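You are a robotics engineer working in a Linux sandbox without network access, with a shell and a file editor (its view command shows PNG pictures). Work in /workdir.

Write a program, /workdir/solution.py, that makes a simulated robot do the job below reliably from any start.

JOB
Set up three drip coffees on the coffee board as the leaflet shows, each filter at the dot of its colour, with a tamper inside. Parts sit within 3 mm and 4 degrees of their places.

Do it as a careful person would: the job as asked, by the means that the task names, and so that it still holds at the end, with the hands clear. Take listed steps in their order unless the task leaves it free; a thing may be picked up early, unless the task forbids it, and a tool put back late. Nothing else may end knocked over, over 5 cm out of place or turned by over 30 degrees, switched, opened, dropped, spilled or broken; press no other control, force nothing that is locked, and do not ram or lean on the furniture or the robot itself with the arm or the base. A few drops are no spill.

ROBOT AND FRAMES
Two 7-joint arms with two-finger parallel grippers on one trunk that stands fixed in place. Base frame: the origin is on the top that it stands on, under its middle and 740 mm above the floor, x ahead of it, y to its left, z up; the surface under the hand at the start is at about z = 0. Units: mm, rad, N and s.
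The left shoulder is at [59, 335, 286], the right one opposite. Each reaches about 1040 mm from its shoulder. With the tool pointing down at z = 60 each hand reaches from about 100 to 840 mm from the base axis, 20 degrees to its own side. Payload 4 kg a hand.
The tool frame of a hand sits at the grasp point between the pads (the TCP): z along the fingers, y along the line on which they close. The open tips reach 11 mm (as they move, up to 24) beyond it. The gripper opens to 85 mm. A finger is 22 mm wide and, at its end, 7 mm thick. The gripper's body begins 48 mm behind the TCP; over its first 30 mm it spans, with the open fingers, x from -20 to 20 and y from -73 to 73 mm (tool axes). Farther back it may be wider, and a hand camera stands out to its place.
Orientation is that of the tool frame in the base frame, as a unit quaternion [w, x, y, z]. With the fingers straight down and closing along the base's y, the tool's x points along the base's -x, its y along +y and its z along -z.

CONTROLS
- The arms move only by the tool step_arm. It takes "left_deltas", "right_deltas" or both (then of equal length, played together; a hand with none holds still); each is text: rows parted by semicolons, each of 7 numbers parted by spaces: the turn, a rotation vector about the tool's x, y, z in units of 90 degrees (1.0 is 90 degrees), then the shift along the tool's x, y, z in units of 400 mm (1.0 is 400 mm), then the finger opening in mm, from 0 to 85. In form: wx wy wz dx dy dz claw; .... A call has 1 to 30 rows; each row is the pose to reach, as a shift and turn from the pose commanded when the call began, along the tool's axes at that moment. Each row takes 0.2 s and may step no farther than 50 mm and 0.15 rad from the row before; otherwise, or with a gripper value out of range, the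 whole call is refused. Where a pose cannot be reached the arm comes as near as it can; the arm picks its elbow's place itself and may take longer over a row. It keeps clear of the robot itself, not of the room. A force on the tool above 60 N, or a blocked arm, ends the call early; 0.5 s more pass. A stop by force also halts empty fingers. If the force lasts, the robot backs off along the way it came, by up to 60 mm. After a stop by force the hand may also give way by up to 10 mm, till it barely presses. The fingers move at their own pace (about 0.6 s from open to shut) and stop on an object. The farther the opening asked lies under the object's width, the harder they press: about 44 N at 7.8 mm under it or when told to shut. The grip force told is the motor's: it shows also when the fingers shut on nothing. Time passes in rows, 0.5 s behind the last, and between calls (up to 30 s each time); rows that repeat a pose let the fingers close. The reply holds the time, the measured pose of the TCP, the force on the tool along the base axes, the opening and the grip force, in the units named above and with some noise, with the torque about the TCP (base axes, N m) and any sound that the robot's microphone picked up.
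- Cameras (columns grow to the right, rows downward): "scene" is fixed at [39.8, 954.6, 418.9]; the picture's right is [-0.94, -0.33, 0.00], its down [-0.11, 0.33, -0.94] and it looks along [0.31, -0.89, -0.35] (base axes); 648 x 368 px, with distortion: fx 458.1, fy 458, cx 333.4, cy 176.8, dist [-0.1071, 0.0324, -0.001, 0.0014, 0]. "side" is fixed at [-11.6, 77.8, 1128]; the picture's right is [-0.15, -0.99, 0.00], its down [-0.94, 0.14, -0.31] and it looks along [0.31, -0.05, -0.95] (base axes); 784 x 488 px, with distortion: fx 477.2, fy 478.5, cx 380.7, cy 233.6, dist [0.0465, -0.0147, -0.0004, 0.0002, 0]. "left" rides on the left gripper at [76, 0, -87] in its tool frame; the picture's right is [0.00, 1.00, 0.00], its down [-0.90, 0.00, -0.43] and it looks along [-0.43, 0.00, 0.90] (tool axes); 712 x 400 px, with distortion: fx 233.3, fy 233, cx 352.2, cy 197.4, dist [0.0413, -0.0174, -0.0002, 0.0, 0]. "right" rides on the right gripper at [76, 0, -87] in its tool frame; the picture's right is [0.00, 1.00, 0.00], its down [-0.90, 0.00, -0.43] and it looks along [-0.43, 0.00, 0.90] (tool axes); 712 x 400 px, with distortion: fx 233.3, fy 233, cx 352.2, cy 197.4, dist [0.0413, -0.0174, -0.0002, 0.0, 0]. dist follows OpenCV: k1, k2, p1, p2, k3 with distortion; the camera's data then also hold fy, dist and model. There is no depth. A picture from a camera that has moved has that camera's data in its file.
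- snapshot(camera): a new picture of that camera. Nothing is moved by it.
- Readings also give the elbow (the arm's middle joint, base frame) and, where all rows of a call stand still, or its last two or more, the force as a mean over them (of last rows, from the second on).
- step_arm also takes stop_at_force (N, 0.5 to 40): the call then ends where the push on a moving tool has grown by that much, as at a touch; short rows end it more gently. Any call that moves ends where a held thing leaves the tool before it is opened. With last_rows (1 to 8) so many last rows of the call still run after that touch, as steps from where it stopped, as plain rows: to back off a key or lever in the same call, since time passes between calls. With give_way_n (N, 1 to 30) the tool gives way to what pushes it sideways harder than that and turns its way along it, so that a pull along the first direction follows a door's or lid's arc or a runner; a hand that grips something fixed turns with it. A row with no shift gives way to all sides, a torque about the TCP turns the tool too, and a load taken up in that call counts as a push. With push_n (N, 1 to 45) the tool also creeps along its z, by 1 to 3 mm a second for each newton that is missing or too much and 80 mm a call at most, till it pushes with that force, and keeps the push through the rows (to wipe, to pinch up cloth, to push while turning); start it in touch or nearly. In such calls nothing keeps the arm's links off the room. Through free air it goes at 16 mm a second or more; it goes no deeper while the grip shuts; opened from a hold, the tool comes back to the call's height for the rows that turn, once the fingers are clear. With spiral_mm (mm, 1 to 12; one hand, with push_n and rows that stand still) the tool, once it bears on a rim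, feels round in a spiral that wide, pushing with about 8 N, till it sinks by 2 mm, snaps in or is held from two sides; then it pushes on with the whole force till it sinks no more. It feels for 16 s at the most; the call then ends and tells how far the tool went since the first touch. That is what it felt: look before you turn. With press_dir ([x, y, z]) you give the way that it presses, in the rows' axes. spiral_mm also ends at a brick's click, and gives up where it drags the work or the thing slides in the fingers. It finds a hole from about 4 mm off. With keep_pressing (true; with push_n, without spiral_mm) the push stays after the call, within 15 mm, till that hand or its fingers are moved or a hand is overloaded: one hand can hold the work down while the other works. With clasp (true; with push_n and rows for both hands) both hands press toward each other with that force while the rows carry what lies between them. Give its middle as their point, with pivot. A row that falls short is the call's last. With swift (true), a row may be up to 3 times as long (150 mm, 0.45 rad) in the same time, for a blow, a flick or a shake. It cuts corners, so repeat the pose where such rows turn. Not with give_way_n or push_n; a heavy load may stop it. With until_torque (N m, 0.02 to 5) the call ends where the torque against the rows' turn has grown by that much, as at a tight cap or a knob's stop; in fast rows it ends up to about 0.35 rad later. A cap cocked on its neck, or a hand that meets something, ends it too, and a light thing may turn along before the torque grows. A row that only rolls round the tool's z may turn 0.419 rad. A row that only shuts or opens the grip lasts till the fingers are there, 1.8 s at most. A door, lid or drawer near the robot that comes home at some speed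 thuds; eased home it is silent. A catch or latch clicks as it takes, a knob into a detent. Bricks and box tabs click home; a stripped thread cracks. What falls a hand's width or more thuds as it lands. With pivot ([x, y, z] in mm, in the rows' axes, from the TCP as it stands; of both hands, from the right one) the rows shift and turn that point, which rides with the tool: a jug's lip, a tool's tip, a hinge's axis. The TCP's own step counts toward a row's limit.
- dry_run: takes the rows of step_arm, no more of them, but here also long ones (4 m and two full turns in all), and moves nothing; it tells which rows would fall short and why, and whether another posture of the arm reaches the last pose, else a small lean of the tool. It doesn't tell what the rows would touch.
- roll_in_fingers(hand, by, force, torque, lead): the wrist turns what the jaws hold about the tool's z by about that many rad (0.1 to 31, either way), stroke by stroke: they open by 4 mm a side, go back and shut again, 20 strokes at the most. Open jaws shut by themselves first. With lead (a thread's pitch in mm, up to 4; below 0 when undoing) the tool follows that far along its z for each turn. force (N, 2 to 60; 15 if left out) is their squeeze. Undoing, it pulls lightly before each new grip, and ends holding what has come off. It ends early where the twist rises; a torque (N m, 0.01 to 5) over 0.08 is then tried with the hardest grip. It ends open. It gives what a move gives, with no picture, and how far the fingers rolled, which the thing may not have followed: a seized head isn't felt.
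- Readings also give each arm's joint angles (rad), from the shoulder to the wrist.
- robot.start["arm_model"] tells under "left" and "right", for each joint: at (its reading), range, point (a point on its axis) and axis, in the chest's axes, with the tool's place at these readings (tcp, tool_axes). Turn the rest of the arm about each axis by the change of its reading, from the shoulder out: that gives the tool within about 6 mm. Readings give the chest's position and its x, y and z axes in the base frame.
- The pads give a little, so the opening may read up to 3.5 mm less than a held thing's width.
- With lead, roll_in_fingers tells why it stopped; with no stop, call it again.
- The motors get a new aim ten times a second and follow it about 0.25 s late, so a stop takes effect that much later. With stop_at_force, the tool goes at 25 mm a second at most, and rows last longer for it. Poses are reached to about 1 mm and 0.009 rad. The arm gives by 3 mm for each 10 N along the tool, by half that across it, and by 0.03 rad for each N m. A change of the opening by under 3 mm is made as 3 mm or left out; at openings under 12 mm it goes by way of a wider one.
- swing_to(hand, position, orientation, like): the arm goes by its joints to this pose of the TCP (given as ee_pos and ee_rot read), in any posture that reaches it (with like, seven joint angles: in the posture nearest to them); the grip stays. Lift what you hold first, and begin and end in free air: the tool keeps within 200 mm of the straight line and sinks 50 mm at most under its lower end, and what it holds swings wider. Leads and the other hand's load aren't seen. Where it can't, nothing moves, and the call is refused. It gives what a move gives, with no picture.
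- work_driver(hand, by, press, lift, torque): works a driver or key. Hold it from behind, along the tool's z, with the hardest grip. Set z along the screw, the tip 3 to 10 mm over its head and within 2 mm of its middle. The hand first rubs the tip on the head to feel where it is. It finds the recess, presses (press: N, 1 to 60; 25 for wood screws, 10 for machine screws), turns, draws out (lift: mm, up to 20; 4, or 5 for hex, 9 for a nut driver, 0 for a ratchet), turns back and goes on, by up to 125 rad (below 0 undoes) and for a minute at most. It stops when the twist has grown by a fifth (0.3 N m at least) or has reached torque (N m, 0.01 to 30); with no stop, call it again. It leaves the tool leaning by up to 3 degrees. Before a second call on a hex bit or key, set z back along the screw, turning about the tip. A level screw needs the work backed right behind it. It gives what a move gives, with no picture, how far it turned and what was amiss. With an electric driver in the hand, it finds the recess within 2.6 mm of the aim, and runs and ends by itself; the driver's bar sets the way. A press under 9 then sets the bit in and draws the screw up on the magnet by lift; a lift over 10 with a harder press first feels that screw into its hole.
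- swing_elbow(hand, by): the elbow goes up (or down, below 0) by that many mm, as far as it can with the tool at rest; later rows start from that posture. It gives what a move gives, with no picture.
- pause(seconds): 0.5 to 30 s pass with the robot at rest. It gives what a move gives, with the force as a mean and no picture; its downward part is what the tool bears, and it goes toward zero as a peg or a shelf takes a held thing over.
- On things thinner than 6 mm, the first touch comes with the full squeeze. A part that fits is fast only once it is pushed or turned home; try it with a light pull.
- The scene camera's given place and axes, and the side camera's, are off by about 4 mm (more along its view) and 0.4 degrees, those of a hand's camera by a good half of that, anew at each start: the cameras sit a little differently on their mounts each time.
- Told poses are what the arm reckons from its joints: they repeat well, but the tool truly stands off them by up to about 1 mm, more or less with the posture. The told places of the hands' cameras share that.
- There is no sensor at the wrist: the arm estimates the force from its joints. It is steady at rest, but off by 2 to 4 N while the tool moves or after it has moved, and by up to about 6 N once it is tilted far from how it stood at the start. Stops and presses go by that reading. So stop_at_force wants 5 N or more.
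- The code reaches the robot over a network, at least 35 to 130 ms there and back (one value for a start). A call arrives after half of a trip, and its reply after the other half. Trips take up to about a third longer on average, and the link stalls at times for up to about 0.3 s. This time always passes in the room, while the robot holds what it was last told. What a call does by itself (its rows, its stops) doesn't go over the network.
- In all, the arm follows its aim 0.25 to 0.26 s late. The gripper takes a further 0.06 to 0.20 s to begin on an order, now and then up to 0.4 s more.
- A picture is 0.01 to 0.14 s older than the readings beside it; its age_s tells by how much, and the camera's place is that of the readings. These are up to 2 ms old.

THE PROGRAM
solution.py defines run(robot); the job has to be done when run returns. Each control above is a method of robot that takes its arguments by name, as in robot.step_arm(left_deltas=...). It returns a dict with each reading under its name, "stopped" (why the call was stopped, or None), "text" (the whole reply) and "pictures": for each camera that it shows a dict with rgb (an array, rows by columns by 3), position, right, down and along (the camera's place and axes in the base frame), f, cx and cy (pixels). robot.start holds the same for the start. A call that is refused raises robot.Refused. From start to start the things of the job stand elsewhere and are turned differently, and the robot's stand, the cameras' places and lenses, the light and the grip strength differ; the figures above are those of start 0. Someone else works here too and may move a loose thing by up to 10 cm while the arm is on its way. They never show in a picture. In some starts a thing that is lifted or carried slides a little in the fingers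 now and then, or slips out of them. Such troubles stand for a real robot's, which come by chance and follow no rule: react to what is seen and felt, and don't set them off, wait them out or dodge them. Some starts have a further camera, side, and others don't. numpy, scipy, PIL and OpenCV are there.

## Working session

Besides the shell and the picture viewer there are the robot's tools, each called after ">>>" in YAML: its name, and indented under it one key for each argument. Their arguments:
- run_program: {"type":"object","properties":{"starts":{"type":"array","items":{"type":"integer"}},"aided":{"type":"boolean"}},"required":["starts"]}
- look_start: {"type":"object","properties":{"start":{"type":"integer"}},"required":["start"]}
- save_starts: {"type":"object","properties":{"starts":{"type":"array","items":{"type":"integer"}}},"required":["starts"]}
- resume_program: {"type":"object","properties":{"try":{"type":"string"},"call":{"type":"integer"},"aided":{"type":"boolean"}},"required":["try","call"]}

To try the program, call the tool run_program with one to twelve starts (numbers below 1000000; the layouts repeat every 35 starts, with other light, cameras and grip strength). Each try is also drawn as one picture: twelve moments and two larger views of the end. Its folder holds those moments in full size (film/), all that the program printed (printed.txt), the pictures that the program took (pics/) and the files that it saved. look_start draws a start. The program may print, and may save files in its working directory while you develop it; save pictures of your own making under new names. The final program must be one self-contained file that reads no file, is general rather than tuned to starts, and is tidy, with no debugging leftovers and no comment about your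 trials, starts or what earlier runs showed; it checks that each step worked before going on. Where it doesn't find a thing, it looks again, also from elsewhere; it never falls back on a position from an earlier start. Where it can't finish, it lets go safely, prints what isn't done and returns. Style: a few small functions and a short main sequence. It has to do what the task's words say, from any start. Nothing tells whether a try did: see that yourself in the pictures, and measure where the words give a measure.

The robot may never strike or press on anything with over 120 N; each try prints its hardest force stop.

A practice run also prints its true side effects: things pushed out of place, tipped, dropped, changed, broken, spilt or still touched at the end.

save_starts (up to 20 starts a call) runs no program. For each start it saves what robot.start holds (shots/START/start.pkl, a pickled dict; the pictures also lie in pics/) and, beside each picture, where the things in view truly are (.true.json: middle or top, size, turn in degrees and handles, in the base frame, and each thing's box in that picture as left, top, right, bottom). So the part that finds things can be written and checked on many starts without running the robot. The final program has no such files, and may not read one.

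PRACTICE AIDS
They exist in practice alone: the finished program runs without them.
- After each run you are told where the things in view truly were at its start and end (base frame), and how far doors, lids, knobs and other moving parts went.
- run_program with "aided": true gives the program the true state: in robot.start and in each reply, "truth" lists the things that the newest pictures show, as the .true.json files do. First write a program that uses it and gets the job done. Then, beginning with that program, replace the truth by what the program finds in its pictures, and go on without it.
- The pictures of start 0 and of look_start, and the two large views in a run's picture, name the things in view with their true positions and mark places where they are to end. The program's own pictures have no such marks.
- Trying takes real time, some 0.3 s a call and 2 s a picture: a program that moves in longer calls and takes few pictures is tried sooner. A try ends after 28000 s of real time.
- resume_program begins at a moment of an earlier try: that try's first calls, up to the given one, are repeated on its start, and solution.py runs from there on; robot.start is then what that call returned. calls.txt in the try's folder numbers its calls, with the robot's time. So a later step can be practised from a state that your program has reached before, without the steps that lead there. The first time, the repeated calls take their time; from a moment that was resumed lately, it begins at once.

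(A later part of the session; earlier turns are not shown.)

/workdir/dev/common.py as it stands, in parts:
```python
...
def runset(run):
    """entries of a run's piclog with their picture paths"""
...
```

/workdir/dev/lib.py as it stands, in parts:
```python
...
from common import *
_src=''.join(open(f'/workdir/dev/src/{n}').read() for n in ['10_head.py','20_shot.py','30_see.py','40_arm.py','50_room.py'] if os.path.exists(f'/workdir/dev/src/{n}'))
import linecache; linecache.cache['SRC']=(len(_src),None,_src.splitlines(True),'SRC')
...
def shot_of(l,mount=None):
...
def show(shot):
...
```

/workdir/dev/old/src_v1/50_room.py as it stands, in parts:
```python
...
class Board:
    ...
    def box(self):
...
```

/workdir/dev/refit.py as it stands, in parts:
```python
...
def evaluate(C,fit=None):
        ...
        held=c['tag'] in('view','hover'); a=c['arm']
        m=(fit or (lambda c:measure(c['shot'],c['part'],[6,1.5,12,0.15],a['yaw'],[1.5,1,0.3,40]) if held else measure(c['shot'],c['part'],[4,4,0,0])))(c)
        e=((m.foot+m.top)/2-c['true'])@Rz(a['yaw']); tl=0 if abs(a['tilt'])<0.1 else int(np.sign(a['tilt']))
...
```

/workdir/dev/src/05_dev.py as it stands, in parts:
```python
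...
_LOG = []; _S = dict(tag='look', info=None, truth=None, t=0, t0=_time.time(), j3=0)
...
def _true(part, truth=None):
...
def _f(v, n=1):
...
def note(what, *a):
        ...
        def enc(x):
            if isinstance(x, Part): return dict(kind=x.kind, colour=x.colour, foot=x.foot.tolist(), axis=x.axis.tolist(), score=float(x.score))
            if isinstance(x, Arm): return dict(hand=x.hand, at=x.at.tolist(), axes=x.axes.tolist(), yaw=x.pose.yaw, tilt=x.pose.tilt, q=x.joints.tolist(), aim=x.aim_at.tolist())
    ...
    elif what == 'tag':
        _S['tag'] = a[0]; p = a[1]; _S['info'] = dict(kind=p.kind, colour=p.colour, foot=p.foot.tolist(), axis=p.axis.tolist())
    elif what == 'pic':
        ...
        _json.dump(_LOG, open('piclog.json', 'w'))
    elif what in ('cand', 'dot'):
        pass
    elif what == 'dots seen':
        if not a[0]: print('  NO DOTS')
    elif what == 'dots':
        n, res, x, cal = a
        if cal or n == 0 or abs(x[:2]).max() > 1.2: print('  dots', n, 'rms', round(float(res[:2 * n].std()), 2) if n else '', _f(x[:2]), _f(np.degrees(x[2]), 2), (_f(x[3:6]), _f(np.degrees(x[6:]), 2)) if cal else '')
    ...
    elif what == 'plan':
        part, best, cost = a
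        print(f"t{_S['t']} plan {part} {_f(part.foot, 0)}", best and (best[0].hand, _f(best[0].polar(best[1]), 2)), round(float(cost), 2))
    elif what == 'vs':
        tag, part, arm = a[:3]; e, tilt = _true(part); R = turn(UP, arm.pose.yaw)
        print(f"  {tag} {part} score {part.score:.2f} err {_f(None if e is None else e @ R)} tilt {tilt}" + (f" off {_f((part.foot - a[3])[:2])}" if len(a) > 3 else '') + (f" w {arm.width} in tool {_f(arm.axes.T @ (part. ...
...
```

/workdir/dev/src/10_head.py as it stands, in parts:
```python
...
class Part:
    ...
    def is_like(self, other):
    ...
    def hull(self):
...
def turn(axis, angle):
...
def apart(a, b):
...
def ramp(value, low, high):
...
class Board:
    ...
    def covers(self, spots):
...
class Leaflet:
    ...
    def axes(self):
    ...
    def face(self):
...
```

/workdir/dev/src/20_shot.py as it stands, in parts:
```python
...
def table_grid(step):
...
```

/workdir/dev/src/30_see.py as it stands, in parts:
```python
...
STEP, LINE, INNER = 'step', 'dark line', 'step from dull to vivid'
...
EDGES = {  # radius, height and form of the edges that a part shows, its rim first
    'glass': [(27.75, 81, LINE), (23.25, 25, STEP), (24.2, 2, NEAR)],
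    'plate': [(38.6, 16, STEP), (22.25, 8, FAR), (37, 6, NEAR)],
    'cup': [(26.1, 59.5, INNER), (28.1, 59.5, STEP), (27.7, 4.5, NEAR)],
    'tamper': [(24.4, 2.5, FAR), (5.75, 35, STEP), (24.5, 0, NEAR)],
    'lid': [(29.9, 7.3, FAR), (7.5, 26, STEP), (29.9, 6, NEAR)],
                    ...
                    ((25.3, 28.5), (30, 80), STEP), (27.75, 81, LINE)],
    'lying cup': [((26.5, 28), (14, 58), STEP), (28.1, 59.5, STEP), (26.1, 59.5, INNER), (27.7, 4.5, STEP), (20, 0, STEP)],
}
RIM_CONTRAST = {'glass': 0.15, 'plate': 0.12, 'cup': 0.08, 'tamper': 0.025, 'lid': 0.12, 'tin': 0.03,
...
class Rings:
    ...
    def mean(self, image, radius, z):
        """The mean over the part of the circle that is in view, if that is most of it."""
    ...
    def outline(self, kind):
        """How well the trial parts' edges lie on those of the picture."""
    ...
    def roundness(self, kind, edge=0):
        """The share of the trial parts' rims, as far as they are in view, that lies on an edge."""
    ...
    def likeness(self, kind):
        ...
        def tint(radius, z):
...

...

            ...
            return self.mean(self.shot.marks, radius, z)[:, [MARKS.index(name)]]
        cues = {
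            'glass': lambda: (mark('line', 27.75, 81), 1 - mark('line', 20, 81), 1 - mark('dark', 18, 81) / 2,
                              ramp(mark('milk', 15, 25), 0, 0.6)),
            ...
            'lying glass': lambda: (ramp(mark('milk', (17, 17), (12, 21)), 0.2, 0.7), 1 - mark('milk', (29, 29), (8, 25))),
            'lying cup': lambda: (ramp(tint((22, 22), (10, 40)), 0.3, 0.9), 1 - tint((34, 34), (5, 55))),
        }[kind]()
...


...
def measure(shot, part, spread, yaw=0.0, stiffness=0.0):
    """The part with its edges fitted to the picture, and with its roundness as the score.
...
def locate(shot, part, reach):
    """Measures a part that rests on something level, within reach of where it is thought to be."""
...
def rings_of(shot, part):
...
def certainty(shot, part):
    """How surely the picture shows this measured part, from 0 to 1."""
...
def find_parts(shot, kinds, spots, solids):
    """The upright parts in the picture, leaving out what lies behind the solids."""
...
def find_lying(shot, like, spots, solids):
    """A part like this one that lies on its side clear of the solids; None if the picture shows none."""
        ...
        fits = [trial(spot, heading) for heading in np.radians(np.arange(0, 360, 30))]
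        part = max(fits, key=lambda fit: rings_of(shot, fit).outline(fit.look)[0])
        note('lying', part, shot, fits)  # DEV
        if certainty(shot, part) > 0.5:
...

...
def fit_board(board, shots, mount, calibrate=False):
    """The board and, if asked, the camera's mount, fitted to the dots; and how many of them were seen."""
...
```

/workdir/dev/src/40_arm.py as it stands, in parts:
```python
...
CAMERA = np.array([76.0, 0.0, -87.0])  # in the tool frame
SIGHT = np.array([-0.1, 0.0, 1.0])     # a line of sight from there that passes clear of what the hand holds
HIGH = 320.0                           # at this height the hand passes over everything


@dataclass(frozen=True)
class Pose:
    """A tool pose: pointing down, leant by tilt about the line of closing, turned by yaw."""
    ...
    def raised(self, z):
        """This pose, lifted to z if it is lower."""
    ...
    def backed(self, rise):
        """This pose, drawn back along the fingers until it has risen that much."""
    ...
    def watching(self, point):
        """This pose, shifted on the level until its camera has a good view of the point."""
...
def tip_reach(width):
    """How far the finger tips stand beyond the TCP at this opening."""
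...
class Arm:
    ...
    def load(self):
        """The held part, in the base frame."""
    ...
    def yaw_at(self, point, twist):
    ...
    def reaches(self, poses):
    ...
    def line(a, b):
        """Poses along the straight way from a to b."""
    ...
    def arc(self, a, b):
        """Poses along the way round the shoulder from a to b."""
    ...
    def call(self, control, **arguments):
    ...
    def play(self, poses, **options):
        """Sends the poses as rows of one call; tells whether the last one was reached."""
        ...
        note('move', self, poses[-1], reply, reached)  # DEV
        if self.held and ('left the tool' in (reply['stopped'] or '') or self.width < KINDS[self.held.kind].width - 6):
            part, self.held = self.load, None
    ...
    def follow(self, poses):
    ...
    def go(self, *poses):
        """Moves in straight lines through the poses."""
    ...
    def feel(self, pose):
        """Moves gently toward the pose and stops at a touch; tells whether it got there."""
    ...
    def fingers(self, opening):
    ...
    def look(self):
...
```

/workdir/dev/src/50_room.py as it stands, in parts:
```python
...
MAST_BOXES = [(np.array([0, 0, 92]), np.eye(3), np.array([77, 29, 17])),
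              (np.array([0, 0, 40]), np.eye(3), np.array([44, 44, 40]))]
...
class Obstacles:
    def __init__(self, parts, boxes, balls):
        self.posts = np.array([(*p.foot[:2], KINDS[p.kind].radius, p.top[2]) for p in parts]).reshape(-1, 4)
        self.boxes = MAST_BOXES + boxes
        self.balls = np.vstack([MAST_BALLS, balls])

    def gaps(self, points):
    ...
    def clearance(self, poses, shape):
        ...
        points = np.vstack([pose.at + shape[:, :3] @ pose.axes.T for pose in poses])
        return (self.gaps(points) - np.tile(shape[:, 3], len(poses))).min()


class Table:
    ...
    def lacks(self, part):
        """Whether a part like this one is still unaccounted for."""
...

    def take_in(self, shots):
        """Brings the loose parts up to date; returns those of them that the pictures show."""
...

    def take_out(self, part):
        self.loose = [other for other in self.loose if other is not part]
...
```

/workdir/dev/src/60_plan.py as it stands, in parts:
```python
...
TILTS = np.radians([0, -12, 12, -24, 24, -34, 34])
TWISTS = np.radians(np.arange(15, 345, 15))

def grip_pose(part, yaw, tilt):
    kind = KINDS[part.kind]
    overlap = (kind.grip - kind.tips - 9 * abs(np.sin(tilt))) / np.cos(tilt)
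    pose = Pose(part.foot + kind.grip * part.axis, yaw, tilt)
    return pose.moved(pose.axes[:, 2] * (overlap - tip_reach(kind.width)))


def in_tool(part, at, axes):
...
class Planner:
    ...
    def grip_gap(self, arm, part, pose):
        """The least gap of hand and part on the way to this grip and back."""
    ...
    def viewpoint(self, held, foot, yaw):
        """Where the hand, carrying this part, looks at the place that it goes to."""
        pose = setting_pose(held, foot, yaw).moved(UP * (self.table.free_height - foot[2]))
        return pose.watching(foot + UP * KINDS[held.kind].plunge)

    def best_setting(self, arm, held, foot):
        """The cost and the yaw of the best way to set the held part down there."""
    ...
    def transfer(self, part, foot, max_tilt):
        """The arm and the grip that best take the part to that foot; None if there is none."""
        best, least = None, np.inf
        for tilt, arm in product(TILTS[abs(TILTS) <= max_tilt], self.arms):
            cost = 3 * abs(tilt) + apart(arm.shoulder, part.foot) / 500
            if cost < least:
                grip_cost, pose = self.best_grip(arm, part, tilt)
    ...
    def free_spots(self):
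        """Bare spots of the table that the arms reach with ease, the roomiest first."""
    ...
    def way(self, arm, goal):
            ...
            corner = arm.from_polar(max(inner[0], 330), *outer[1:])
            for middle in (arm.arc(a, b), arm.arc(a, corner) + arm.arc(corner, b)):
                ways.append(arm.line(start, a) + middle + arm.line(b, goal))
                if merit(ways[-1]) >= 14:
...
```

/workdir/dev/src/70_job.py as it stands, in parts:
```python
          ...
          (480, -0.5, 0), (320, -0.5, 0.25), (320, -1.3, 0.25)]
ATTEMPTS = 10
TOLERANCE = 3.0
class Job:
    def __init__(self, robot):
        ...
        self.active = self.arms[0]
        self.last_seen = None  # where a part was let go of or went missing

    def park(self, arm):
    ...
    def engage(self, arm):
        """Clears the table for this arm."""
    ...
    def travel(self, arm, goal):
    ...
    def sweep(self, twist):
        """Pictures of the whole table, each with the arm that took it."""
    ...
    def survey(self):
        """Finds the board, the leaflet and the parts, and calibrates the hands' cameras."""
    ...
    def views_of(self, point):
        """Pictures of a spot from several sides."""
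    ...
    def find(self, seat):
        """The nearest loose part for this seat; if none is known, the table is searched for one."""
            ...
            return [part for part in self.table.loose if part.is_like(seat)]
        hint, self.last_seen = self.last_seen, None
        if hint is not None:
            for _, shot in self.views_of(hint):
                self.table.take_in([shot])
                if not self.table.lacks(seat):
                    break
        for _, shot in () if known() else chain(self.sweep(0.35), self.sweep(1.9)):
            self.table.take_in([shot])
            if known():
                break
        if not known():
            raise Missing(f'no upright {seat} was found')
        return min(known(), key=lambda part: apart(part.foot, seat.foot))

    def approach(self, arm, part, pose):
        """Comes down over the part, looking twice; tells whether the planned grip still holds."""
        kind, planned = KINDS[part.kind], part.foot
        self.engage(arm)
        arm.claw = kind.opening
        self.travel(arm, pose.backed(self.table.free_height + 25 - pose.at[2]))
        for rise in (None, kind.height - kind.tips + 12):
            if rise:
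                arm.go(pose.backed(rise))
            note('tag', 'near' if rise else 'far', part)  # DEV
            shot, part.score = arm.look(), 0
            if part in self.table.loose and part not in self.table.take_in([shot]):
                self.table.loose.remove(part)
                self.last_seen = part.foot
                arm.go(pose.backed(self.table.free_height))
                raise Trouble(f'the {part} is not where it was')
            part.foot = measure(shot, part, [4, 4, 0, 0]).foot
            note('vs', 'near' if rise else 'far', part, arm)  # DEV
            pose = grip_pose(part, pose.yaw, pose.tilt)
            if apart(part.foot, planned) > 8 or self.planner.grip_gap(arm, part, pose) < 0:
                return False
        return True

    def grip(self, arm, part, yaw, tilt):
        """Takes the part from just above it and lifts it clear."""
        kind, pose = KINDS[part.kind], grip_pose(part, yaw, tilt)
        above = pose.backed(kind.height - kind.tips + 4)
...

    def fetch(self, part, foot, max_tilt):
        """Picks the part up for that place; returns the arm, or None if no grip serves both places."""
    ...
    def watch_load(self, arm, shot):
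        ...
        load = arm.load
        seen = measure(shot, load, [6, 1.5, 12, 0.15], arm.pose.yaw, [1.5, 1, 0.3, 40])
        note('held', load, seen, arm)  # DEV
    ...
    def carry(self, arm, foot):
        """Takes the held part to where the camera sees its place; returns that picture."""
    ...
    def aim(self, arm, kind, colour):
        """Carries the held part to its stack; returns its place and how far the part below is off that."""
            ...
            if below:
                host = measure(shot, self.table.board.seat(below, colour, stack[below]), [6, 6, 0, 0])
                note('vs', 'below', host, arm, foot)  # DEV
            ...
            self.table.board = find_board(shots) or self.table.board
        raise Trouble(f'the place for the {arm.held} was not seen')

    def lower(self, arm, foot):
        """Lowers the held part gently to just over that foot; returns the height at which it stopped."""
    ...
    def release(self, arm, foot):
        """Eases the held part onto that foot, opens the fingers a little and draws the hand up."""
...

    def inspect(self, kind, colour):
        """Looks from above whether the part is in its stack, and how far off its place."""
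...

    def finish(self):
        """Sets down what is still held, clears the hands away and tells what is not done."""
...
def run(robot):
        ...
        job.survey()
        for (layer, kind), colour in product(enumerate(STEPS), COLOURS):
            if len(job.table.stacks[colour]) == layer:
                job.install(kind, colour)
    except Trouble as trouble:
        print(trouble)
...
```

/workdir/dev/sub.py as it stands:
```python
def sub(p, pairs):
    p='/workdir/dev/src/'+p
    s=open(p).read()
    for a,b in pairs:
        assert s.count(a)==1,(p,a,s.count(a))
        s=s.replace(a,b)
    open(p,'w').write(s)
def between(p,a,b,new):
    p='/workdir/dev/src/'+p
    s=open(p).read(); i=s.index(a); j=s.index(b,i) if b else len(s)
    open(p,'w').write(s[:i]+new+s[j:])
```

View /workdir/view/c.png

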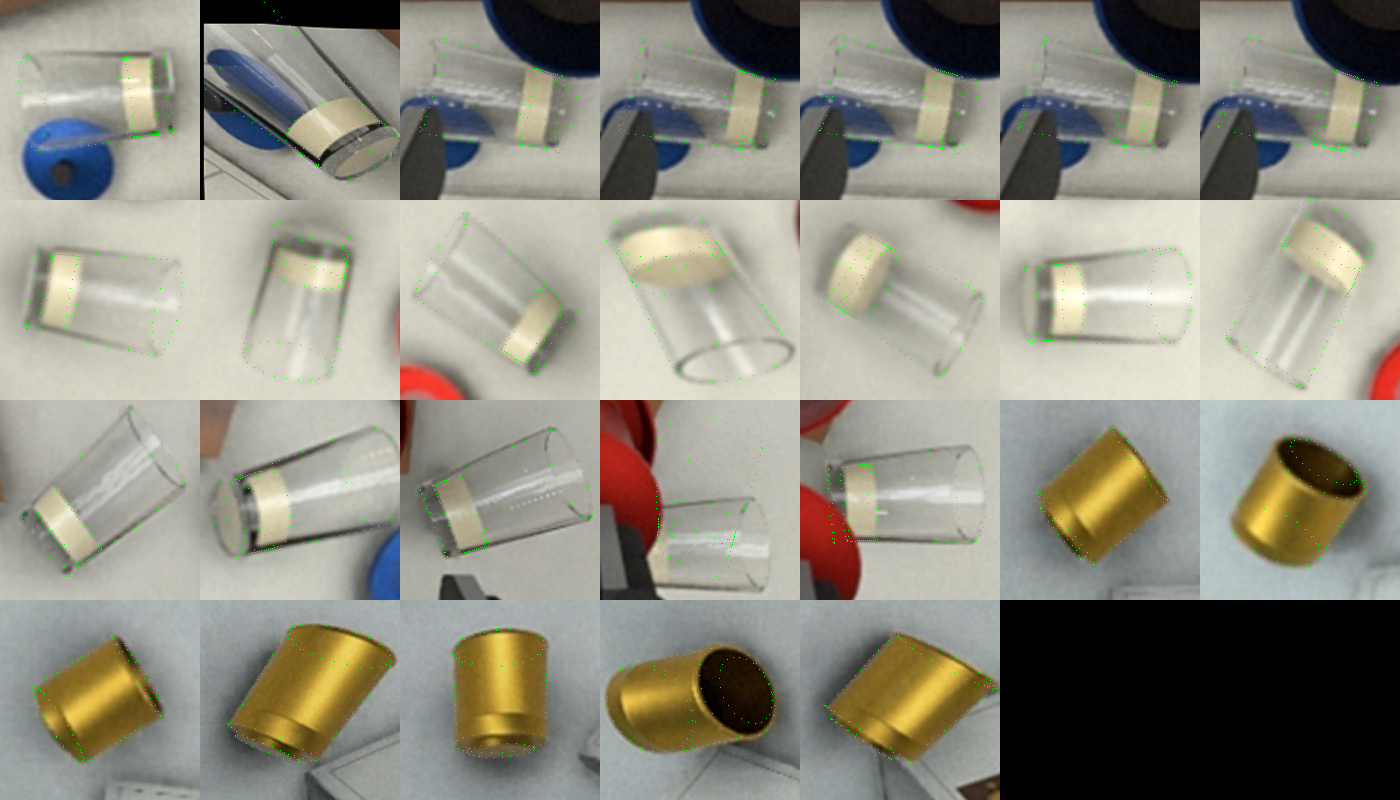

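```bash
cd /workdir/dev; python3 - <<'E'
from sub import *
sub('30_see.py',[
("""        cues = {
""","""
        def hollow():
            \"\"\"Whether the mouth is darker than the foot, and much so where it faces the camera.\"\"\"
            mouth, foot = (self.mean(self.shot.rgb, 16, z).max(1, keepdims=True) for z in (60, 0))
            facing = ramp((self.eye[..., 2] - 60) / np.linalg.norm(self.eye, axis=2), 0.15, 0.4)
            return ramp(mouth / foot * (1 + 1.5 * facing), 3, 1.5)
        cues = {
"""),
("1 - tint((34, 34), (5, 55))),","1 - tint((34, 34), (5, 55)), hollow()),"),
("""        part = max(fits, key=lambda fit: rings_of(shot, fit).outline(fit.look)[0])
""","""        part = max(fits, key=lambda fit: rings_of(shot, fit).outline(fit.look)[0] * certainty(shot, fit) ** 0.5)
"""),
])

sub('50_room.py',[
("""        self.posts = np.array([(*p.foot[:2], KINDS[p.kind].radius, p.top[2]) for p in parts]).reshape(-1, 4)
        self.boxes = MAST_BOXES + boxes
""","""        self.posts = np.array([(*p.foot[:2], KINDS[p.kind].radius, p.top[2]) for p in parts if not p.lying]).reshape(-1, 4)
        self.boxes = MAST_BOXES + boxes + [part.box() for part in parts if part.lying]
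"""),
("""        return (self.gaps(points) - np.tile(shape[:, 3], len(poses))).min()
""","""        radii = np.tile(shape[:, 3], len(poses))
        over_table = np.where(radii > 10, points[:, 2], np.inf)  # finger tips and loads may go down to the table
        return (np.minimum(self.gaps(points), over_table) - radii).min()
"""),
])
between('50_room.py','    def take_in(self, shots):','    def take_out(','''    def sightings(self, shots, wanted):
        """The loose parts that the pictures show, each once; one like the wanted part may be lying."""
        spots = table_grid(4)
        spots[self.board.covers(spots), 2] = BOARD_SIZE[2]
        solids = [self.leaflet.face()] + [part.hull() for part in self.placed]
        kinds = [kind for kind in KINDS if any(kind not in stack for stack in self.stacks.values())]
        seen = []
        for part in sorted((p for shot in shots for p in find_parts(shot, kinds, spots, solids)), key=lambda p: -p.score):
            if all(apart(part.foot, other.foot) > 45 for other in seen):
                seen.append(part)
        if wanted and wanted.kind in LYING:
            solids += [part.hull() for part in self.loose if not part.lying]
            fallen = find_lying(shots[0], wanted, spots, solids + [part.hull() for part in seen if part.is_like(wanted)])
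            if fallen:
                return [fallen] + [part for part in seen if apart(part.middle, fallen.middle) > 45]
        return seen

    def take_in(self, shots, wanted=None):
        """Brings the loose parts up to date; returns those of them that the pictures show."""
        fresh, shown = self.sightings(shots, wanted), []
        for new, old in sorted(product(fresh, self.loose), key=lambda pair: apart(pair[0].middle, pair[1].middle)):
            moved = apart(new.middle, old.middle)
            if new in fresh and old not in shown and new.is_like(old) and moved < (20 if self.lacks(new) else 130):
                if moved > 15 or new.score > old.score:
                    note('shift', old, new)  # DEV
                    vars(old).update(vars(new))
                fresh.remove(new)
                shown.append(old)
        for new in fresh:
            if self.lacks(new):
                note('new', new)  # DEV
                self.loose.append(new)
                shown.append(new)
        return shown

''')

sub('60_plan.py',[
("""TWISTS = ""","""UPRIGHT_TILT, ANY_TILT = 0.65, 1.55  # greatest lean of the hand as it sets a part down
TWISTS = """),
("""    kind = KINDS[part.kind]
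    overlap = (kind.grip - kind.tips - 9 * abs(np.sin(tilt))) / np.cos(tilt)
    pose = Pose(part.foot + kind.grip * part.axis, yaw, tilt)
    return pose.moved(pose.axes[:, 2] * (overlap - tip_reach(kind.width)))
""","""    \"\"\"The grip of a part; one that lies is taken across its axis, with the hand leaning toward its mouth.\"\"\"
    kind = KINDS[part.kind]
    overlap = (kind.grip - kind.tips - 9 * abs(np.sin(tilt))) / np.cos(tilt)
    if part.lying:
        overlap, yaw = 13, np.arctan2(part.axis[1], part.axis[0]) + np.pi * (tilt <= 0)
    pose = Pose(part.grip, yaw, tilt)
    return pose.moved(pose.axes[:, 2] * (overlap - tip_reach(kind.width)))


def poised(part, pose, gap):
    \"\"\"The grip pose, drawn back until the finger tips are that far over the part.\"\"\"
    return pose.backed(part.hull()[:, 2].max() + 24 + gap - pose.at[2])
"""),
("""        return pose.watching(foot + UP * KINDS[held.kind].plunge)
""","""        return pose if abs(pose.tilt) > 0.8 else pose.watching(foot + UP * KINDS[held.kind].plunge)
"""),
("""        for tilt, arm in product(TILTS[abs(TILTS) <= max_tilt], self.arms):
            cost = 3 * abs(tilt) + apart(arm.shoulder, part.foot) / 500
""","""        for tilt, arm in product(TILTS, self.arms):
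            slant = abs(np.arccos(min(part.axis[2], 1)) - abs(tilt))
            cost = 3 * slant + apart(arm.shoulder, part.foot) / 500 if slant <= max_tilt else np.inf
"""),
("""            for middle in (arm.arc(a, b), arm.arc(a, corner) + arm.arc(corner, b)):
""","""            plumb = [a, replace(a, tilt=0), replace(corner, tilt=0), replace(b, tilt=0), b]
            for stops in ([a, b], [a, corner, b], plumb):
                middle = [pose for here, there in zip(stops, stops[1:]) for pose in arm.arc(here, there)]
"""),
])
sub('60_plan.py',[("UPRIGHT_TILT, ANY_TILT = 0.65, 1.55  # greatest lean of the hand as it sets a part down\n","")])
E
sed -n '/def way/,$p' src/60_plan.py;  export OMP_NUM_THREADS=1 OPENBLAS_NUM_THREADS=1; python3 t_ly3.py 21 018_start11
```

```text
    def way(self, arm, goal):
        """Poses to the goal: up, round the shoulder and down, no higher than is needed to keep clear."""
        def merit(way):
            return min(obstacles.clearance(way[1:-1], shape), 14) - 8 * (not arm.reaches(way))
        obstacles, start = self.table.obstacles(self.arms, arm), arm.pose
        shape, hang = hand_balls(arm.claw), 25
        if arm.held:
            shape, hang = np.vstack([hand_balls(arm.width), load_balls(arm.held)]), arm.at[2] - arm.load.foot[2]
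        ways = []
        for height in np.arange(self.table.free_height + hang, 370, 25):
            a, b = start.raised(height), goal.raised(height)
            inner, outer = sorted(map(arm.polar, (a, b)), key=lambda polar: polar[0])
            corner = arm.from_polar(max(inner[0], 330), *outer[1:])
            plumb = [a, replace(a, tilt=0), replace(corner, tilt=0), replace(b, tilt=0), b]
            for stops in ([a, b], [a, corner, b], plumb):
                middle = [pose for here, there in zip(stops, stops[1:]) for pose in arm.arc(here, there)]
                ways.append(arm.line(start, a) + middle + arm.line(b, goal))
                if merit(ways[-1]) >= 14:
                    return ways[-1]
        note('tight way', max(map(merit, ways)))  # DEV
        return max(ways, key=merit)


018_start11 84 look v [-39. -60. 381.] err [ 0.3 -0.9] head 131 out 1.05 next 0.95 round 0.92 cert 0.84 1.2s
018_start11 85 look v [ 44.  16. 380.] err [ 0.1 -0.5] head 131 out 1.05 next 0.94 round 0.92 cert 0.84 1.2s
018_start11 86 look v [106. -98. 380.] err [ 1.1 -1.4] head 131 out 1.23 next 0.93 round 0.92 cert 0.76 1.2s
018_start11 91 look v [-104.  208.  380.] err [ 1.  -1.1] head 132 out 1.59 next 1.59 round 0.91 cert 0.82 1.2s
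018_start11 96 look v [-189. -310.  395.] err [-0.7 -0.3] head 131 out 1.23 next 0.94 round 0.91 cert 0.74 1.2s
018_start11 97 look v [ -39. -250.  380.] err [  6.8 -11.8] head 154 out 0.72 next 0.60 round 0.75 cert 0.43 1.5s
018_start11 98 look v [-103.  -16.  379.] err [-0.7  0.3] head -49 out 1.33 next 1.03 round 0.92 cert 0.84 1.2s
018_start11 112 look v [-41.  71. 380.] err [-1.3  2. ] head -49 out 1.32 next 1.20 round 0.92 cert 0.84 1.3s
018_start11 113 look v [-181.    2.  373.] err [ 0.6 -0.2] head 131 out 1.42 next 1.42 round 0.92 cert 0.84 1.3s
018_start11 115 far v [ -84. -168.  258.] err [-0.7 -0.2] head 132 out 1.23 next 0.81 round 0.92 cert 0.75 1.3s
018_start11 120 check v [-177.  303.  262.] err [ 2.5 -2.2] head 131 out 1.54 next 1.44 round 0.91 cert 0.83 1.3s
018_start11 123 grip v [-286. -218.  132.] none
018_start11 124 view v [  36. -109.  306.] err [-0.1 -0.5] head 131 out 1.20 next 0.88 round 0.92 cert 0.75 1.2s
018_start11 125 hover v [-45. -18. 186.] err [ 6.4 12. ] head -134 out 0.79 next 0.79 round 0.70 cert 0.44 1.4s
018_start11 126 far v [-123.  -45.  260.] err [-1.   1.4] head -52 out 0.99 next 0.72 round 0.90 cert 0.82 1.4s
018_start11 129 view v [-198.  171.  281.] err [ 1.8 -1.1] head 128 out 1.37 next 1.37 round 0.92 cert 0.84 1.2s
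018_start11 130 hover v [-252.  145.  276.] err [ 1.2 -0.9] head 127 out 1.40 next 1.40 round 0.91 cert 0.84 1.3s
018_start11 131 check v [-199.  180.  263.] err [-1.1  0.4] head 128 out 1.39 next 1.39 round 0.92 cert 0.84 2.7s
018_start11 138 far v [-203. -184.  282.] err [-1.4 -1.2] head 126 out 1.15 next 0.93 round 0.92 cert 0.82 1.3s
018_start11 141 view v [-198.  171.  295.] err [ 1.8 -1.5] head 128 out 1.39 next 1.39 round 0.92 cert 0.84 1.2s
018_start11 142 hover v [-250.  144.  269.] err [ 1.4 -1.6] head 126 out 1.41 next 1.41 round 0.92 cert 0.84 1.2s
```

```bash
cd /workdir/dev; export OMP_NUM_THREADS=1 OPENBLAS_NUM_THREADS=1; cat > t_ly4.py <<'E'
from crops import *
import lib
L=runset('018_start11'); C=[]
for i in (84,85,86,91,96,98,112,113,115,120,124,126,129,130,138):
    l=L[i]; t=[t for t in l['truth'] if t['tilt']>30 and 'cup' in t['name']][0]
    C.append((i,shot_of(l,np.array(l['mount'])),np.array(t['centre'],float)))
F=((26.5, 28), (14, 58), STEP); R=(28.1,59.5,STEP); I=(26.1,59.5,INNER)
for name,E in dict(a=[F,R,I,(27.7,4.5,STEP),(20,0,STEP)],b=[F,R,I,(27.7,4.5,STEP),(27.2,12,STEP)],c=[F,R,I,(27.7,4.5,STEP),(27.2,12.5,STEP),(20,0,STEP)],d=[F,R,(26.1,59.5,STEP),(27.7,4.5,STEP),(27.2,11.5,STEP)],e=[F,R,I,(27.2,12,STEP)],f=[F,R,(26.1,59.5,STEP),(27.2,12,STEP),(20,0,STEP)]).items():
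    EDGES['lying cup']=E; out=[]
    for i,s,c in C:
        sc=[]
        for h in (130,-50):
            ax=turn(UP,np.radians(h))@[np.sin(1.536),0,np.cos(1.536)]; p=locate(s,Part('cup','gold',c-30*ax,ax,lying=True),6)
            sc.append(rings_of(s,p).outline(p.look)[0]*certainty(s,p)**.5)
        out.append(sc[1]/sc[0])
    print(name,np.round(out,2))
E
python3 t_ly4.py
```

```text
a [0.9  0.89 0.78 0.45 0.81 1.31 1.1  0.94 0.7  0.   0.78  nan 0.   0.
 0.8 ]
b [0.85 0.82 0.74 0.4  0.71 0.93 0.96 0.82 0.65 0.   0.74 0.94 0.   0.
 0.8 ]
c [0.84 0.82 0.78 0.42 0.78 1.24 1.12 0.91 0.72 0.   0.8  0.   0.   0.
 0.78]
d [0.97 0.93 0.9  0.32 0.81 0.76 0.73 0.64 0.72 0.   0.89 0.74 0.   0.
 0.85]
e [0.67 0.65 0.79 0.95 0.59 0.89 0.82 0.54 0.64 0.   0.59 1.03 0.   0.
 0.67]
f [0.79 0.79 0.84 0.26 0.79 1.   0.82 0.51 0.79 0.   0.77 0.   0.   0.
 0.73]/workdir/dev/t_ly4.py:15: RuntimeWarning: invalid value encountered in scalar divide
  out.append(sc[1]/sc[0])
```

```bash
cd /workdir/dev; python3 - <<'E'
from sub import *
sub('30_see.py',[
("""    'lying cup': [((26.5, 28), (14, 58), STEP), (28.1, 59.5, STEP), (26.1, 59.5, INNER), (27.7, 4.5, STEP), (20, 0, STEP)],
""","""    'lying cup': [((26.5, 28), (14, 58), STEP), (28.1, 59.5, STEP), (26.1, 59.5, STEP), (27.2, 12, STEP), (27.7, 4.5, STEP)],
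""")])
sub('60_plan.py',[
("TWISTS = ","ANY_TILT = 1.55\nTWISTS = "),
("""    def way(self, arm, goal):
""","""    def staging_spot(self, part, seat):
        \"\"\"A free spot that the part can be stood on and taken from to its seat; None if there is none.\"\"\"
        self.table.loose.remove(part)
        spots = (spot for spot in self.free_spots() if self.transfer(part, spot, ANY_TILT)
                 and self.transfer(Part(part.kind, part.colour, spot), seat.foot, KINDS[part.kind].max_tilt))
        spot = next(spots, None)
        self.table.loose.append(part)
        return spot

    def way(self, arm, goal):
""")])
sub('70_job.py',[
("""        self.last_seen = None  # where a part was let go of or went missing
""","""        self.tries = Counter()
        self.last_seen = None  # where a part went missing
        self.in_doubt = False  # whether the stacks may have been disturbed
"""),
])
between('70_job.py',"        hint, self.last_seen = self.last_seen, None","    def fetch(",'''        hint, self.last_seen = self.last_seen, None
        if hint is not None or not known():
            for _, shot in chain(() if hint is None else self.views_of(hint), self.sweep(0.35), self.sweep(1.9)):
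                self.table.take_in([shot], seat)
                if not self.table.lacks(seat):
                    break
        if not known():
            raise Missing(f'the {seat} was not found')
        return min(known(), key=lambda part: apart(part.foot, seat.foot))

    def approach(self, arm, part, pose):
        """Comes down over the part, looking twice; tells whether the planned grip still holds."""
        table, planned = self.table, part.top
        self.engage(arm)
        arm.claw = KINDS[part.kind].opening
        self.travel(arm, pose.backed(table.free_height + 25 - pose.at[2]))
        for near in (False, True):
            if near:
                arm.go(poised(part, pose, 12))
            note('tag', 'near' if near else 'far', part)  # DEV
            shot, part.score = arm.look(), 0
            shown = part not in table.loose or part in table.take_in([shot], part if part.lying else None)
            seen = locate(shot, part, 4)
            if not shown and certainty(shot, seen) < 0.25:
                table.loose.remove(part)
                self.last_seen = part.foot
                arm.go(pose.backed(table.free_height))
                raise Trouble(f'the {part} is not where it was')
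            part.foot, part.axis = seen.foot, seen.axis
            note('vs', 'near' if near else 'far', part, arm)  # DEV
            pose = grip_pose(part, pose.yaw, pose.tilt)
            if apart(part.top, planned) > 8 or self.planner.grip_gap(arm, part, pose) < 0:
                return False
        return True

    def grip(self, arm, part, yaw, tilt):
        """Takes the part from just above it and lifts it clear."""
        kind, pose = KINDS[part.kind], grip_pose(part, yaw, tilt)
        above = poised(part, pose, 4)
        arm.go(above)
        if arm.feel(pose):
            arm.fingers(kind.width - 10)
            note('tag', 'grip', part)  # DEV
            seen = measure(arm.look(), part, [6, 6, 0, 0, 0], pose.yaw, [1, 1, 0, 0, 0])
            note('vs', 'grip', seen, arm)  # DEV
            if -SQUASH < arm.width - kind.width < 2.5 and seen.score > 0.5:
                self.table.take_out(part)
                arm.held = in_tool(seen, arm.at, arm.axes)
                return arm.go(pose.backed(max(self.table.free_height - part.hull()[:, 2].min(), 10)))
            arm.fingers(kind.opening)
        arm.go(above, above.backed(30))
        raise Trouble(f'the {part} was not gripped')

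''')
sub('70_job.py',[
("seen = measure(shot, load, [6, 1.5, 12, 0.15], arm.pose.yaw, [1.5, 1, 0.3, 40])","seen = measure(shot, load, [6, 1.5, 12, 0.6 if load.lying else 0.15, 0], arm.pose.yaw, [1.5, 1, 0.3, 40, 0])"),
("host = measure(shot, self.table.board.seat(below, colour, stack[below]), [6, 6, 0, 0])","host = locate(shot, self.table.board.seat(below, colour, stack[below]), 6)"),
("""        raise Trouble(f'the place for the {arm.held} was not seen')
""","""        self.in_doubt = True
        raise Trouble(f'the place for the {arm.held} was not seen')
"""),
])
between('70_job.py',"    def inspect(self","    def finish(",'''    def look_down(self, eye, twist):
        """A picture from this point over the board, by which the board's place is also corrected."""
        for arm in sorted(self.arms, key=lambda arm: arm is not self.active):
            yaw = arm.side * max(arm.side * arm.yaw_at(eye, twist), 0)
            pose = Pose(eye - Pose(eye, yaw).axes @ CAMERA, yaw)
            if arm.reaches([pose]):
                break
        self.engage(arm)
        self.travel(arm, pose)
        shot = arm.look()
        self.table.board = fit_board(self.table.board, [shot], arm.mount)[0]
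        return shot

    def inspect(self, kind, colour):
        """Tells whether the part is in its stack, and notes how far off its place it sits."""
        table, stack = self.table, self.table.stacks[colour]
        height = max(table.board.seat(kind, colour).top[2] + 25, table.free_height) + 112
        for x, twist in ((-8 if kind == 'tamper' else DOT_X, 0.35), (-15, 1.2)):
            note('tag', 'check', table.board.seat(kind, colour))  # DEV
            shot = self.look_down(table.board.point(colour, x, height), twist)
            seat = table.board.seat(kind, colour)
            seen = locate(shot, seat, 8)
            seen.score = rings_of(shot, seen).roundness(kind, edge=int(kind in KNOBBED))[0]
            note('vs', 'check', seen, self.active, seat.foot)  # DEV
            if seen.score > 0.6:
                stack[kind] = seen.foot - seat.foot
                if kind in KNOBBED:  # the cup may have been shifted with it
                    cup = table.board.seat('cup', colour)
                    stack['cup'] = locate(shot, cup, 8).foot - cup.foot if kind == 'tamper' else stack[kind]
                    note('cup off', stack['cup'].round(1))  # DEV
                return True
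        stack.pop(kind, None)
        self.last_seen = seat.foot
        return False

    def take_stock(self):
        """Looks down each stack until a part is seen in its place, counting in one that may have fallen into it."""
        fell = self.last_seen
        for colour, stack in self.table.stacks.items():
            landed = fell is not None and apart(fell, self.table.board.seat('glass', colour).foot) < 25
            any(self.inspect(kind, colour) for kind in STEPS[:len(stack) + landed][::-1])
        self.in_doubt = False

    def set_in(self, arm, kind, colour):
        """Enters the part below at its middle and then centres both; takes aim anew if it catches."""
        for depth in (0.6, 0.6, 1.4):
            foot, offset = self.aim(arm, kind, colour)
            height = arm.at[2]
            if self.lower(arm, foot + offset) < depth * KINDS[kind].plunge:
                return self.release(arm, foot)
            arm.go(arm.pose.raised(height))
        raise Trouble(f'the {arm.held} does not go into its place')

    def set_aside(self, arm, spots):
        """Stands the held part on the first of the spots that it can be brought to."""
        for spot in spots:
            if self.planner.best_setting(arm, arm.held, spot)[0] < 8:
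                part = Part(arm.held.kind, arm.held.colour, spot)
                self.carry(arm, spot)
                self.lower(arm, spot)
                self.release(arm, spot)
                return self.table.loose.append(part)
        raise Trouble(f'no spot was found to set the {arm.held} down')

    def restage(self, part, colour):
        """Stands the part, or else one that hems it in, on a spot from which it is easy to take."""
        nearest = sorted((p for p in self.table.loose if p.kind in STEPS), key=lambda p: apart(p.middle, part.middle))
        for other in (p for p in nearest if apart(p.middle, part.middle) < 140):
            spot = self.planner.staging_spot(other, self.table.board.seat(other.kind, other.colour or colour))
            if spot is not None:
                arm = self.fetch(other, spot, ANY_TILT)
                return arm and self.set_aside(arm, [spot])
        raise Missing(f'the {part} is out of reach')

    def empty_hands(self):
        for arm in self.arms:
            if arm.held:
                self.set_aside(arm, self.planner.free_spots())

    def install(self, kind, colour):
        """Takes a part to its place, from the table or from where it sits askew, and checks it."""
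        stack, seat = self.table.stacks[colour], self.table.board.seat(kind, colour)
        part = self.table.board.seat(kind, colour, stack[kind]) if kind in stack else self.find(seat)
        arm = self.fetch(part, seat.foot, KINDS[kind].max_tilt)
        if arm:
            self.set_in(arm, kind, colour)
            self.in_doubt = not self.inspect(kind, colour)
        elif kind not in stack:
            self.restage(part, colour)

    def next_step(self):
        """The first part that is not in its place and can be put there, as (kind, colour), or None."""
        for (layer, kind), colour in product(enumerate(STEPS), COLOURS):
            stack, tries = self.table.stacks[colour], self.tries[kind, colour]
            limit = np.inf if kind == 'tamper' else min(1.5 + 0.35 * tries, TOLERANCE - 0.3)  # the cup centres it
            askew = len(stack) == layer + 1 and np.linalg.norm(stack[kind]) > limit
            if tries < ATTEMPTS and (len(stack) == layer or askew):
                return kind, colour
        return None

    def attempt(self, step):
        """One try at a step; what an earlier one left amiss is seen to first."""
        self.tries[step] += 1
        try:
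            self.empty_hands()
            if self.in_doubt:
                self.take_stock()
            else:
                self.install(*step)
        except Missing as trouble:
            print(trouble)
            self.tries[step] = ATTEMPTS
        except Trouble as trouble:
            print(f'{trouble}; trying again')
            if isinstance(trouble, Dropped):
                self.last_seen, self.in_doubt = trouble.part.foot, True

''')
sub('70_job.py',[
("""        for (layer, kind), colour in product(enumerate(STEPS), COLOURS):
            if len(job.table.stacks[colour]) == layer:
                job.install(kind, colour)
""","""        while step := job.next_step():
            job.attempt(step)
"""),
("ATTEMPTS = 10","ATTEMPTS = 12"),
])
sub('40_arm.py',[
("self.width < KINDS[self.held.kind].width - 6)","self.width < KINDS[self.held.kind].width - SQUASH)"),
("HIGH = 320.0                           # at this height the hand passes over everything\n","HIGH = 320.0                           # at this height the hand passes over everything\nSQUASH = 6.5                           # a held part never reads this much narrower than it is\n"),
])
sub('05_dev.py',[
("score=float(x.score))","score=float(x.score), lying=x.lying)"),
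("foot=p.foot.tolist(), axis=p.axis.tolist())","foot=p.foot.tolist(), axis=p.axis.tolist(), lying=p.lying)"),
("    elif what in ('cand', 'dot'):\n        pass\n","""    elif what in ('cand', 'dot'):
        pass
    elif what == 'lying':
        p, shot, fits = a; e, tilt = _true(p)
        print(f"  lying? {p} {_f(p.middle, 0)} head {np.degrees(np.arctan2(p.axis[1], p.axis[0])):.0f} round {p.score:.2f} cert {certainty(shot, p):.2f} err {_f(e)} tilt {tilt}")
"""),
("        part, best, cost = a\n","        part, best, cost = a\n        if best is None and _S.get('noplan') is part: return\n        _S['noplan'] = part\n"),
])
E
cat > src/90_drop.py <<'E'


def _drop(job, arm, rng):
    """Lets the held part go while the hand moves sideways."""
    part, arm.held = arm.load, None
    side = rng.choice([-1, 1]); v = rng.uniform(35, 75); p = arm.pose; y = p.axes[:, 1] * side
    spin = turn(p.axes[:, 0], 0)
    arm.follow(arm.line(p, p.moved(-y * v)))
    p = arm.pose; arm.claw = 85
    arm.play([p.moved(y * v), p.moved(y * 2 * v), p.moved(y * 2.6 * v), p.moved(y * 2.6 * v)], swift=True)
    arm.call('pause', seconds=2)
    return part


def run(robot):
    job = Job(robot); rng = np.random.default_rng(int(robot.start['left_ee_pos'][0] * 10))
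    job.survey()
    for kind in DROP_KINDS:
        for colour in COLOURS:
            seat = job.table.board.seat(kind, colour)
            try:
                job.empty_hands()
                known = [p for p in job.table.loose if p.is_like(seat) and not p.lying]
                part = known[COLOURS.index(colour) % len(known)]
                arm = job.fetch(part, seat.foot, 0.65)
                if not arm:
                    continue
                if rng.random() < 0.4:
                    way = job.planner.way(arm, job.planner.viewpoint(arm.held, seat.foot, job.planner.best_setting(arm, arm.held, seat.foot)[1]))
                    arm.follow(way[:max(1, int(len(way) * rng.uniform(0.1, 0.7)))])
                part = _drop(job, arm, rng); job.last_seen = part.foot
                print('DROPPED', part, _f(part.foot, 0))
            except Trouble as trouble:
                print('before drop:', trouble); continue
            for attempt in range(5):
                try:
                    job.empty_hands()
                    job.find(seat)
                    if attempt == 0:
                        print('TRUTH', [(t['name'], t['centre'], t['tilt']) for t in _S['truth'] if t['tilt'] > 10 and any(k in t['name'] for k in STEPS)])
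                    lying = [p for p in job.table.loose if p.is_like(seat) and p.lying]
                    if not lying:
                        print('UPRIGHT' if not job.table.lacks(seat) else 'LOST', seat, 'after', attempt); break
                    job.restage(lying[0], colour)
                except Missing as trouble:
                    print('MISSING', trouble, [(t['name'], t['centre'], t['tilt']) for l in _LOG[-30:] for t in l['truth'] if kind in t['name'] and (seat.colour or '') in t['name']][-1:]); break
                except Trouble as trouble:
                    print(trouble, '; again')
                    if isinstance(trouble, Dropped):
                        job.last_seen = trouble.part.foot
    job.finish()
    note('end')
E
cat > build.sh <<'E'
#!/bin/bash
# build.sh [final | drop KINDS]
cd /workdir/dev/src
if [ "$1" = final ]; then cat 10_* 20_* 30_* 40_* 50_* 60_* 70_* | grep -v '# DEV$' > /workdir/solution.py
else cat 05_* 10_* 20_* 30_* 40_* 50_* 60_* 70_* > /workdir/solution.py; fi
if [ "$1" = drop ]; then cat 90_drop.py >> /workdir/solution.py; echo "DROP_KINDS = '$2'.split()" >> /workdir/solution.py; fi
python3 -m py_compile /workdir/solution.py && wc -l /workdir/solution.py; python3 -m pyflakes /workdir/solution.py 2>/dev/null | head
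E
sed -i 's/def part_of(p): return Part(p\[.kind.\],p\[.colour.\],np.array(p\[.foot.\]),np.array(p\[.axis.\]))/def part_of(p): return Part(p["kind"],p["colour"],np.array(p["foot"]),np.array(p["axis"]),lying=p.get("lying",False))/' crops.py
sed -i 's/\[6,1.5,12,0.15\],a\[.yaw.\],\[1.5,1,0.3,40\]/[6,1.5,12,0.15,0],a["yaw"],[1.5,1,0.3,40,0]/; s/\[4,4,0,0\]/[4,4,0,0,0]/' refit.py
./build.sh drop "glass cup"
```

```text
1519 /workdir/solution.py
```

>>> run_program:
  starts: [7,21]
  aided: true

```text
start 7: the program ran to its end; ended at 355 s after 186 calls; force stops 0; side effects: none; picture: runs/022_start7/film.png
truly, at the start (base frame, mm): small coffee glass middle [198.0, 83.0, 41.0], turned 102.0 degrees; red drip plate middle [497.0, 235.0, 8.0], turned 176.0 degrees; red filter cup middle [462.0, -204.0, 30.0], turned -122.0 degrees; coffee tamper middle [252.0, -520.0, 18.0], turned 68.0 degrees; red filter lid middle [284.0, -334.0, 14.0], turned -11.0 degrees; small coffee glass middle [272.0, 269.0, 41.0], turned 166.0 degrees; blue drip plate middle [428.0, 422.0, 8.0], turned 159.0 degrees; blue filter cup middle [111.0, -113.0, 30.0], turned 46.0 degrees; coffee tamper middle [344.0, -532.0, 18.0], turned 141.0 degrees; blue filter lid middle [500.0, -537.0, 14.0], turned -130.0 degrees; small coffee glass middle [458.0, 120.0, 41.0], turned -17.0 degrees; gold drip plate middle [289.0, 416.0, 8.0], turned 43.0 degrees; gold filter cup middle [333.0, -234.0, 30.0], turned -109.0 degrees; coffee tamper middle [628.0, -334.0, 18.0], turned -155.0 degrees; gold filter lid middle [407.0, -334.0, 14.0], turned 133.0 degrees; leaflet middle [632.0, -50.0, 133.0], turned -89.0 degrees
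truly, at the end (base frame, mm): small coffee glass middle [511.0, -400.0, 41.0], turned 97.0 degrees; red drip plate middle [497.0, 235.0, 8.0], turned 176.0 degrees; red filter cup middle [485.0, -184.0, 30.0], turned -122.0 degrees; coffee tamper middle [252.0, -520.0, 18.0], turned 68.0 degrees; red filter lid middle [284.0, -334.0, 14.0], turned -11.0 degrees; small coffee glass middle [254.0, 364.0, 26.0], turned -148.0 degrees; blue drip plate middle [428.0, 422.0, 8.0], turned 159.0 degrees; blue filter cup middle [215.0, -11.0, 29.0], turned -10.0 degrees; coffee tamper middle [344.0, -532.0, 18.0], turned 141.0 degrees; blue filter lid middle [500.0, -537.0, 14.0], turned -130.0 degrees; small coffee glass middle [478.0, 38.0, 41.0], turned -19.0 degrees; gold drip plate middle [360.0, 261.0, 8.0], turned -58.0 degrees; gold filter cup middle [360.0, -211.0, 30.0], turned -104.0 degrees; coffee tamper middle [628.0, -334.0, 18.0], turned -155.0 degrees; gold filter lid middle [407.0, -334.0, 14.0], turned 133.0 degrees
H [('small coffee glass', [254.0, 364.0, 26.0], 86), ('blue filter cup', [215.0, -11.0, 29.0], 88)]
UPRIGHT gold cup after 0
Not done: glass at the red dot, glass at the blue dot, glass at the gold dot, plate at the red dot, plate at the blue dot, plate at the gold dot, cup at the red dot, cup at the blue dot, cup at the gold dot, tamper at the red dot, tamper at the blue dot, tamper at the gold dot, lid at the red dot, lid at the blue dot, lid at the gold dot
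robot time 355.0 wall 621 cpu 70
                                                                                                                                                                                                                                                                                                                                                                                                                                                                                                                                                                                                                                                                                                                                                                                                                                                                                                                                                                                                                                                                                                                                                                                                                                                                                                                                                                                                                                                                                                                                                                                                                                                                                                                                                                                                                                                                                                                                                                                                                                                                                .

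start 21: the program ran to its end; ended at 894 s after 466 calls; force stops 0; side effects: ph glass was dropped, not set down; ph glass was dropped, not set down; ph glass was dropped, not set down; ph cup gold was dropped, not set down; picture: runs/022_start21/film.png
truly, at the start (base frame, mm): small coffee glass middle [191.0, 150.0, 41.0], turned -175.0 degrees; red drip plate middle [378.0, 366.0, 8.0], turned -31.0 degrees; red filter cup middle [452.0, 125.0, 30.0], turned 71.0 degrees; coffee tamper middle [322.0, -257.0, 18.0], turned 29.0 degrees; red filter lid middle [208.0, -35.0, 14.0], turned 142.0 degrees; small coffee glass middle [505.0, 474.0, 41.0], turned 179.0 degrees; blue drip plate middle [88.0, 210.0, 8.0], turned 18.0 degrees; blue filter cup middle [435.0, -235.0, 30.0], turned -159.0 degrees; coffee tamper middle [527.0, -298.0, 18.0], turned 2.0 degrees; blue filter lid middle [468.0, 18.0, 14.0], turned -143.0 degrees; small coffee glass middle [542.0, 379.0, 41.0], turned 46.0 degrees; gold drip plate middle [326.0, 535.0, 8.0], turned -32.0 degrees; gold filter cup middle [461.0, -140.0, 30.0], turned 38.0 degrees; coffee tamper middle [641.0, -344.0, 18.0], turned -143.0 degrees; gold filter lid middle [268.0, -383.0, 14.0], turned 64.0 degrees; leaflet middle [640.0, 74.0, 133.0], turned -89.0 degrees
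truly, at the end (base frame, mm): small coffee glass middle [191.0, 168.0, 26.0], turned 47.0 degrees; red drip plate middle [378.0, 366.0, 8.0], turned -31.0 degrees; red filter cup middle [458.0, 328.0, 29.0], turned 10.0 degrees; coffee tamper middle [322.0, -257.0, 18.0], turned 29.0 degrees; red filter lid middle [208.0, -35.0, 14.0], turned 142.0 degrees; small coffee glass middle [659.0, 422.0, 26.0], turned -122.0 degrees; blue drip plate middle [601.0, -220.0, 8.0], turned 167.0 degrees; blue filter cup middle [362.0, -299.0, 30.0], turned -80.0 degrees; coffee tamper middle [527.0, -298.0, 18.0], turned 2.0 degrees; blue filter lid middle [468.0, 18.0, 14.0], turned -143.0 degrees; small coffee glass middle [419.0, -370.0, 41.0], turned 98.0 degrees; gold drip plate middle [326.0, 535.0, 8.0], turned -32.0 degrees; gold filter cup middle [453.0, -127.0, 30.0], turned 45.0 degrees; coffee tamper middle [641.0, -344.0, 18.0], turned -143.0 degrees; gold filter lid middle [268.0, -383.0, 14.0], turned 64.0 degrees
, ('red filter cup', [458.0, 328.0, 29.0], 88), ('small coffee glass', [659.0, 422.0, 26.0], 86)]
UPRIGHT gold cup after 0
Not done: glass at the red dot, glass at the blue dot, glass at the gold dot, plate at the red dot, plate at the blue dot, plate at the gold dot, cup at the red dot, cup at the blue dot, cup at the gold dot, tamper at the red dot, tamper at the blue dot, tamper at the gold dot, lid at the red dot, lid at the blue dot, lid at the gold dot
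robot time 893.5 wall 1508 cpu 339
                                                                                                                                                                                                                                                                                                                                                                                                                                                                                                                                                                                                                                                                                                                                                                                                                                                                                                                                                                                                                                                                                                                                                                                                                                                                                                                                                                                                                                                                                                                                                                                                                                                                                                                                                                                                                                                                                                                                                                                                                                                                                .
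```

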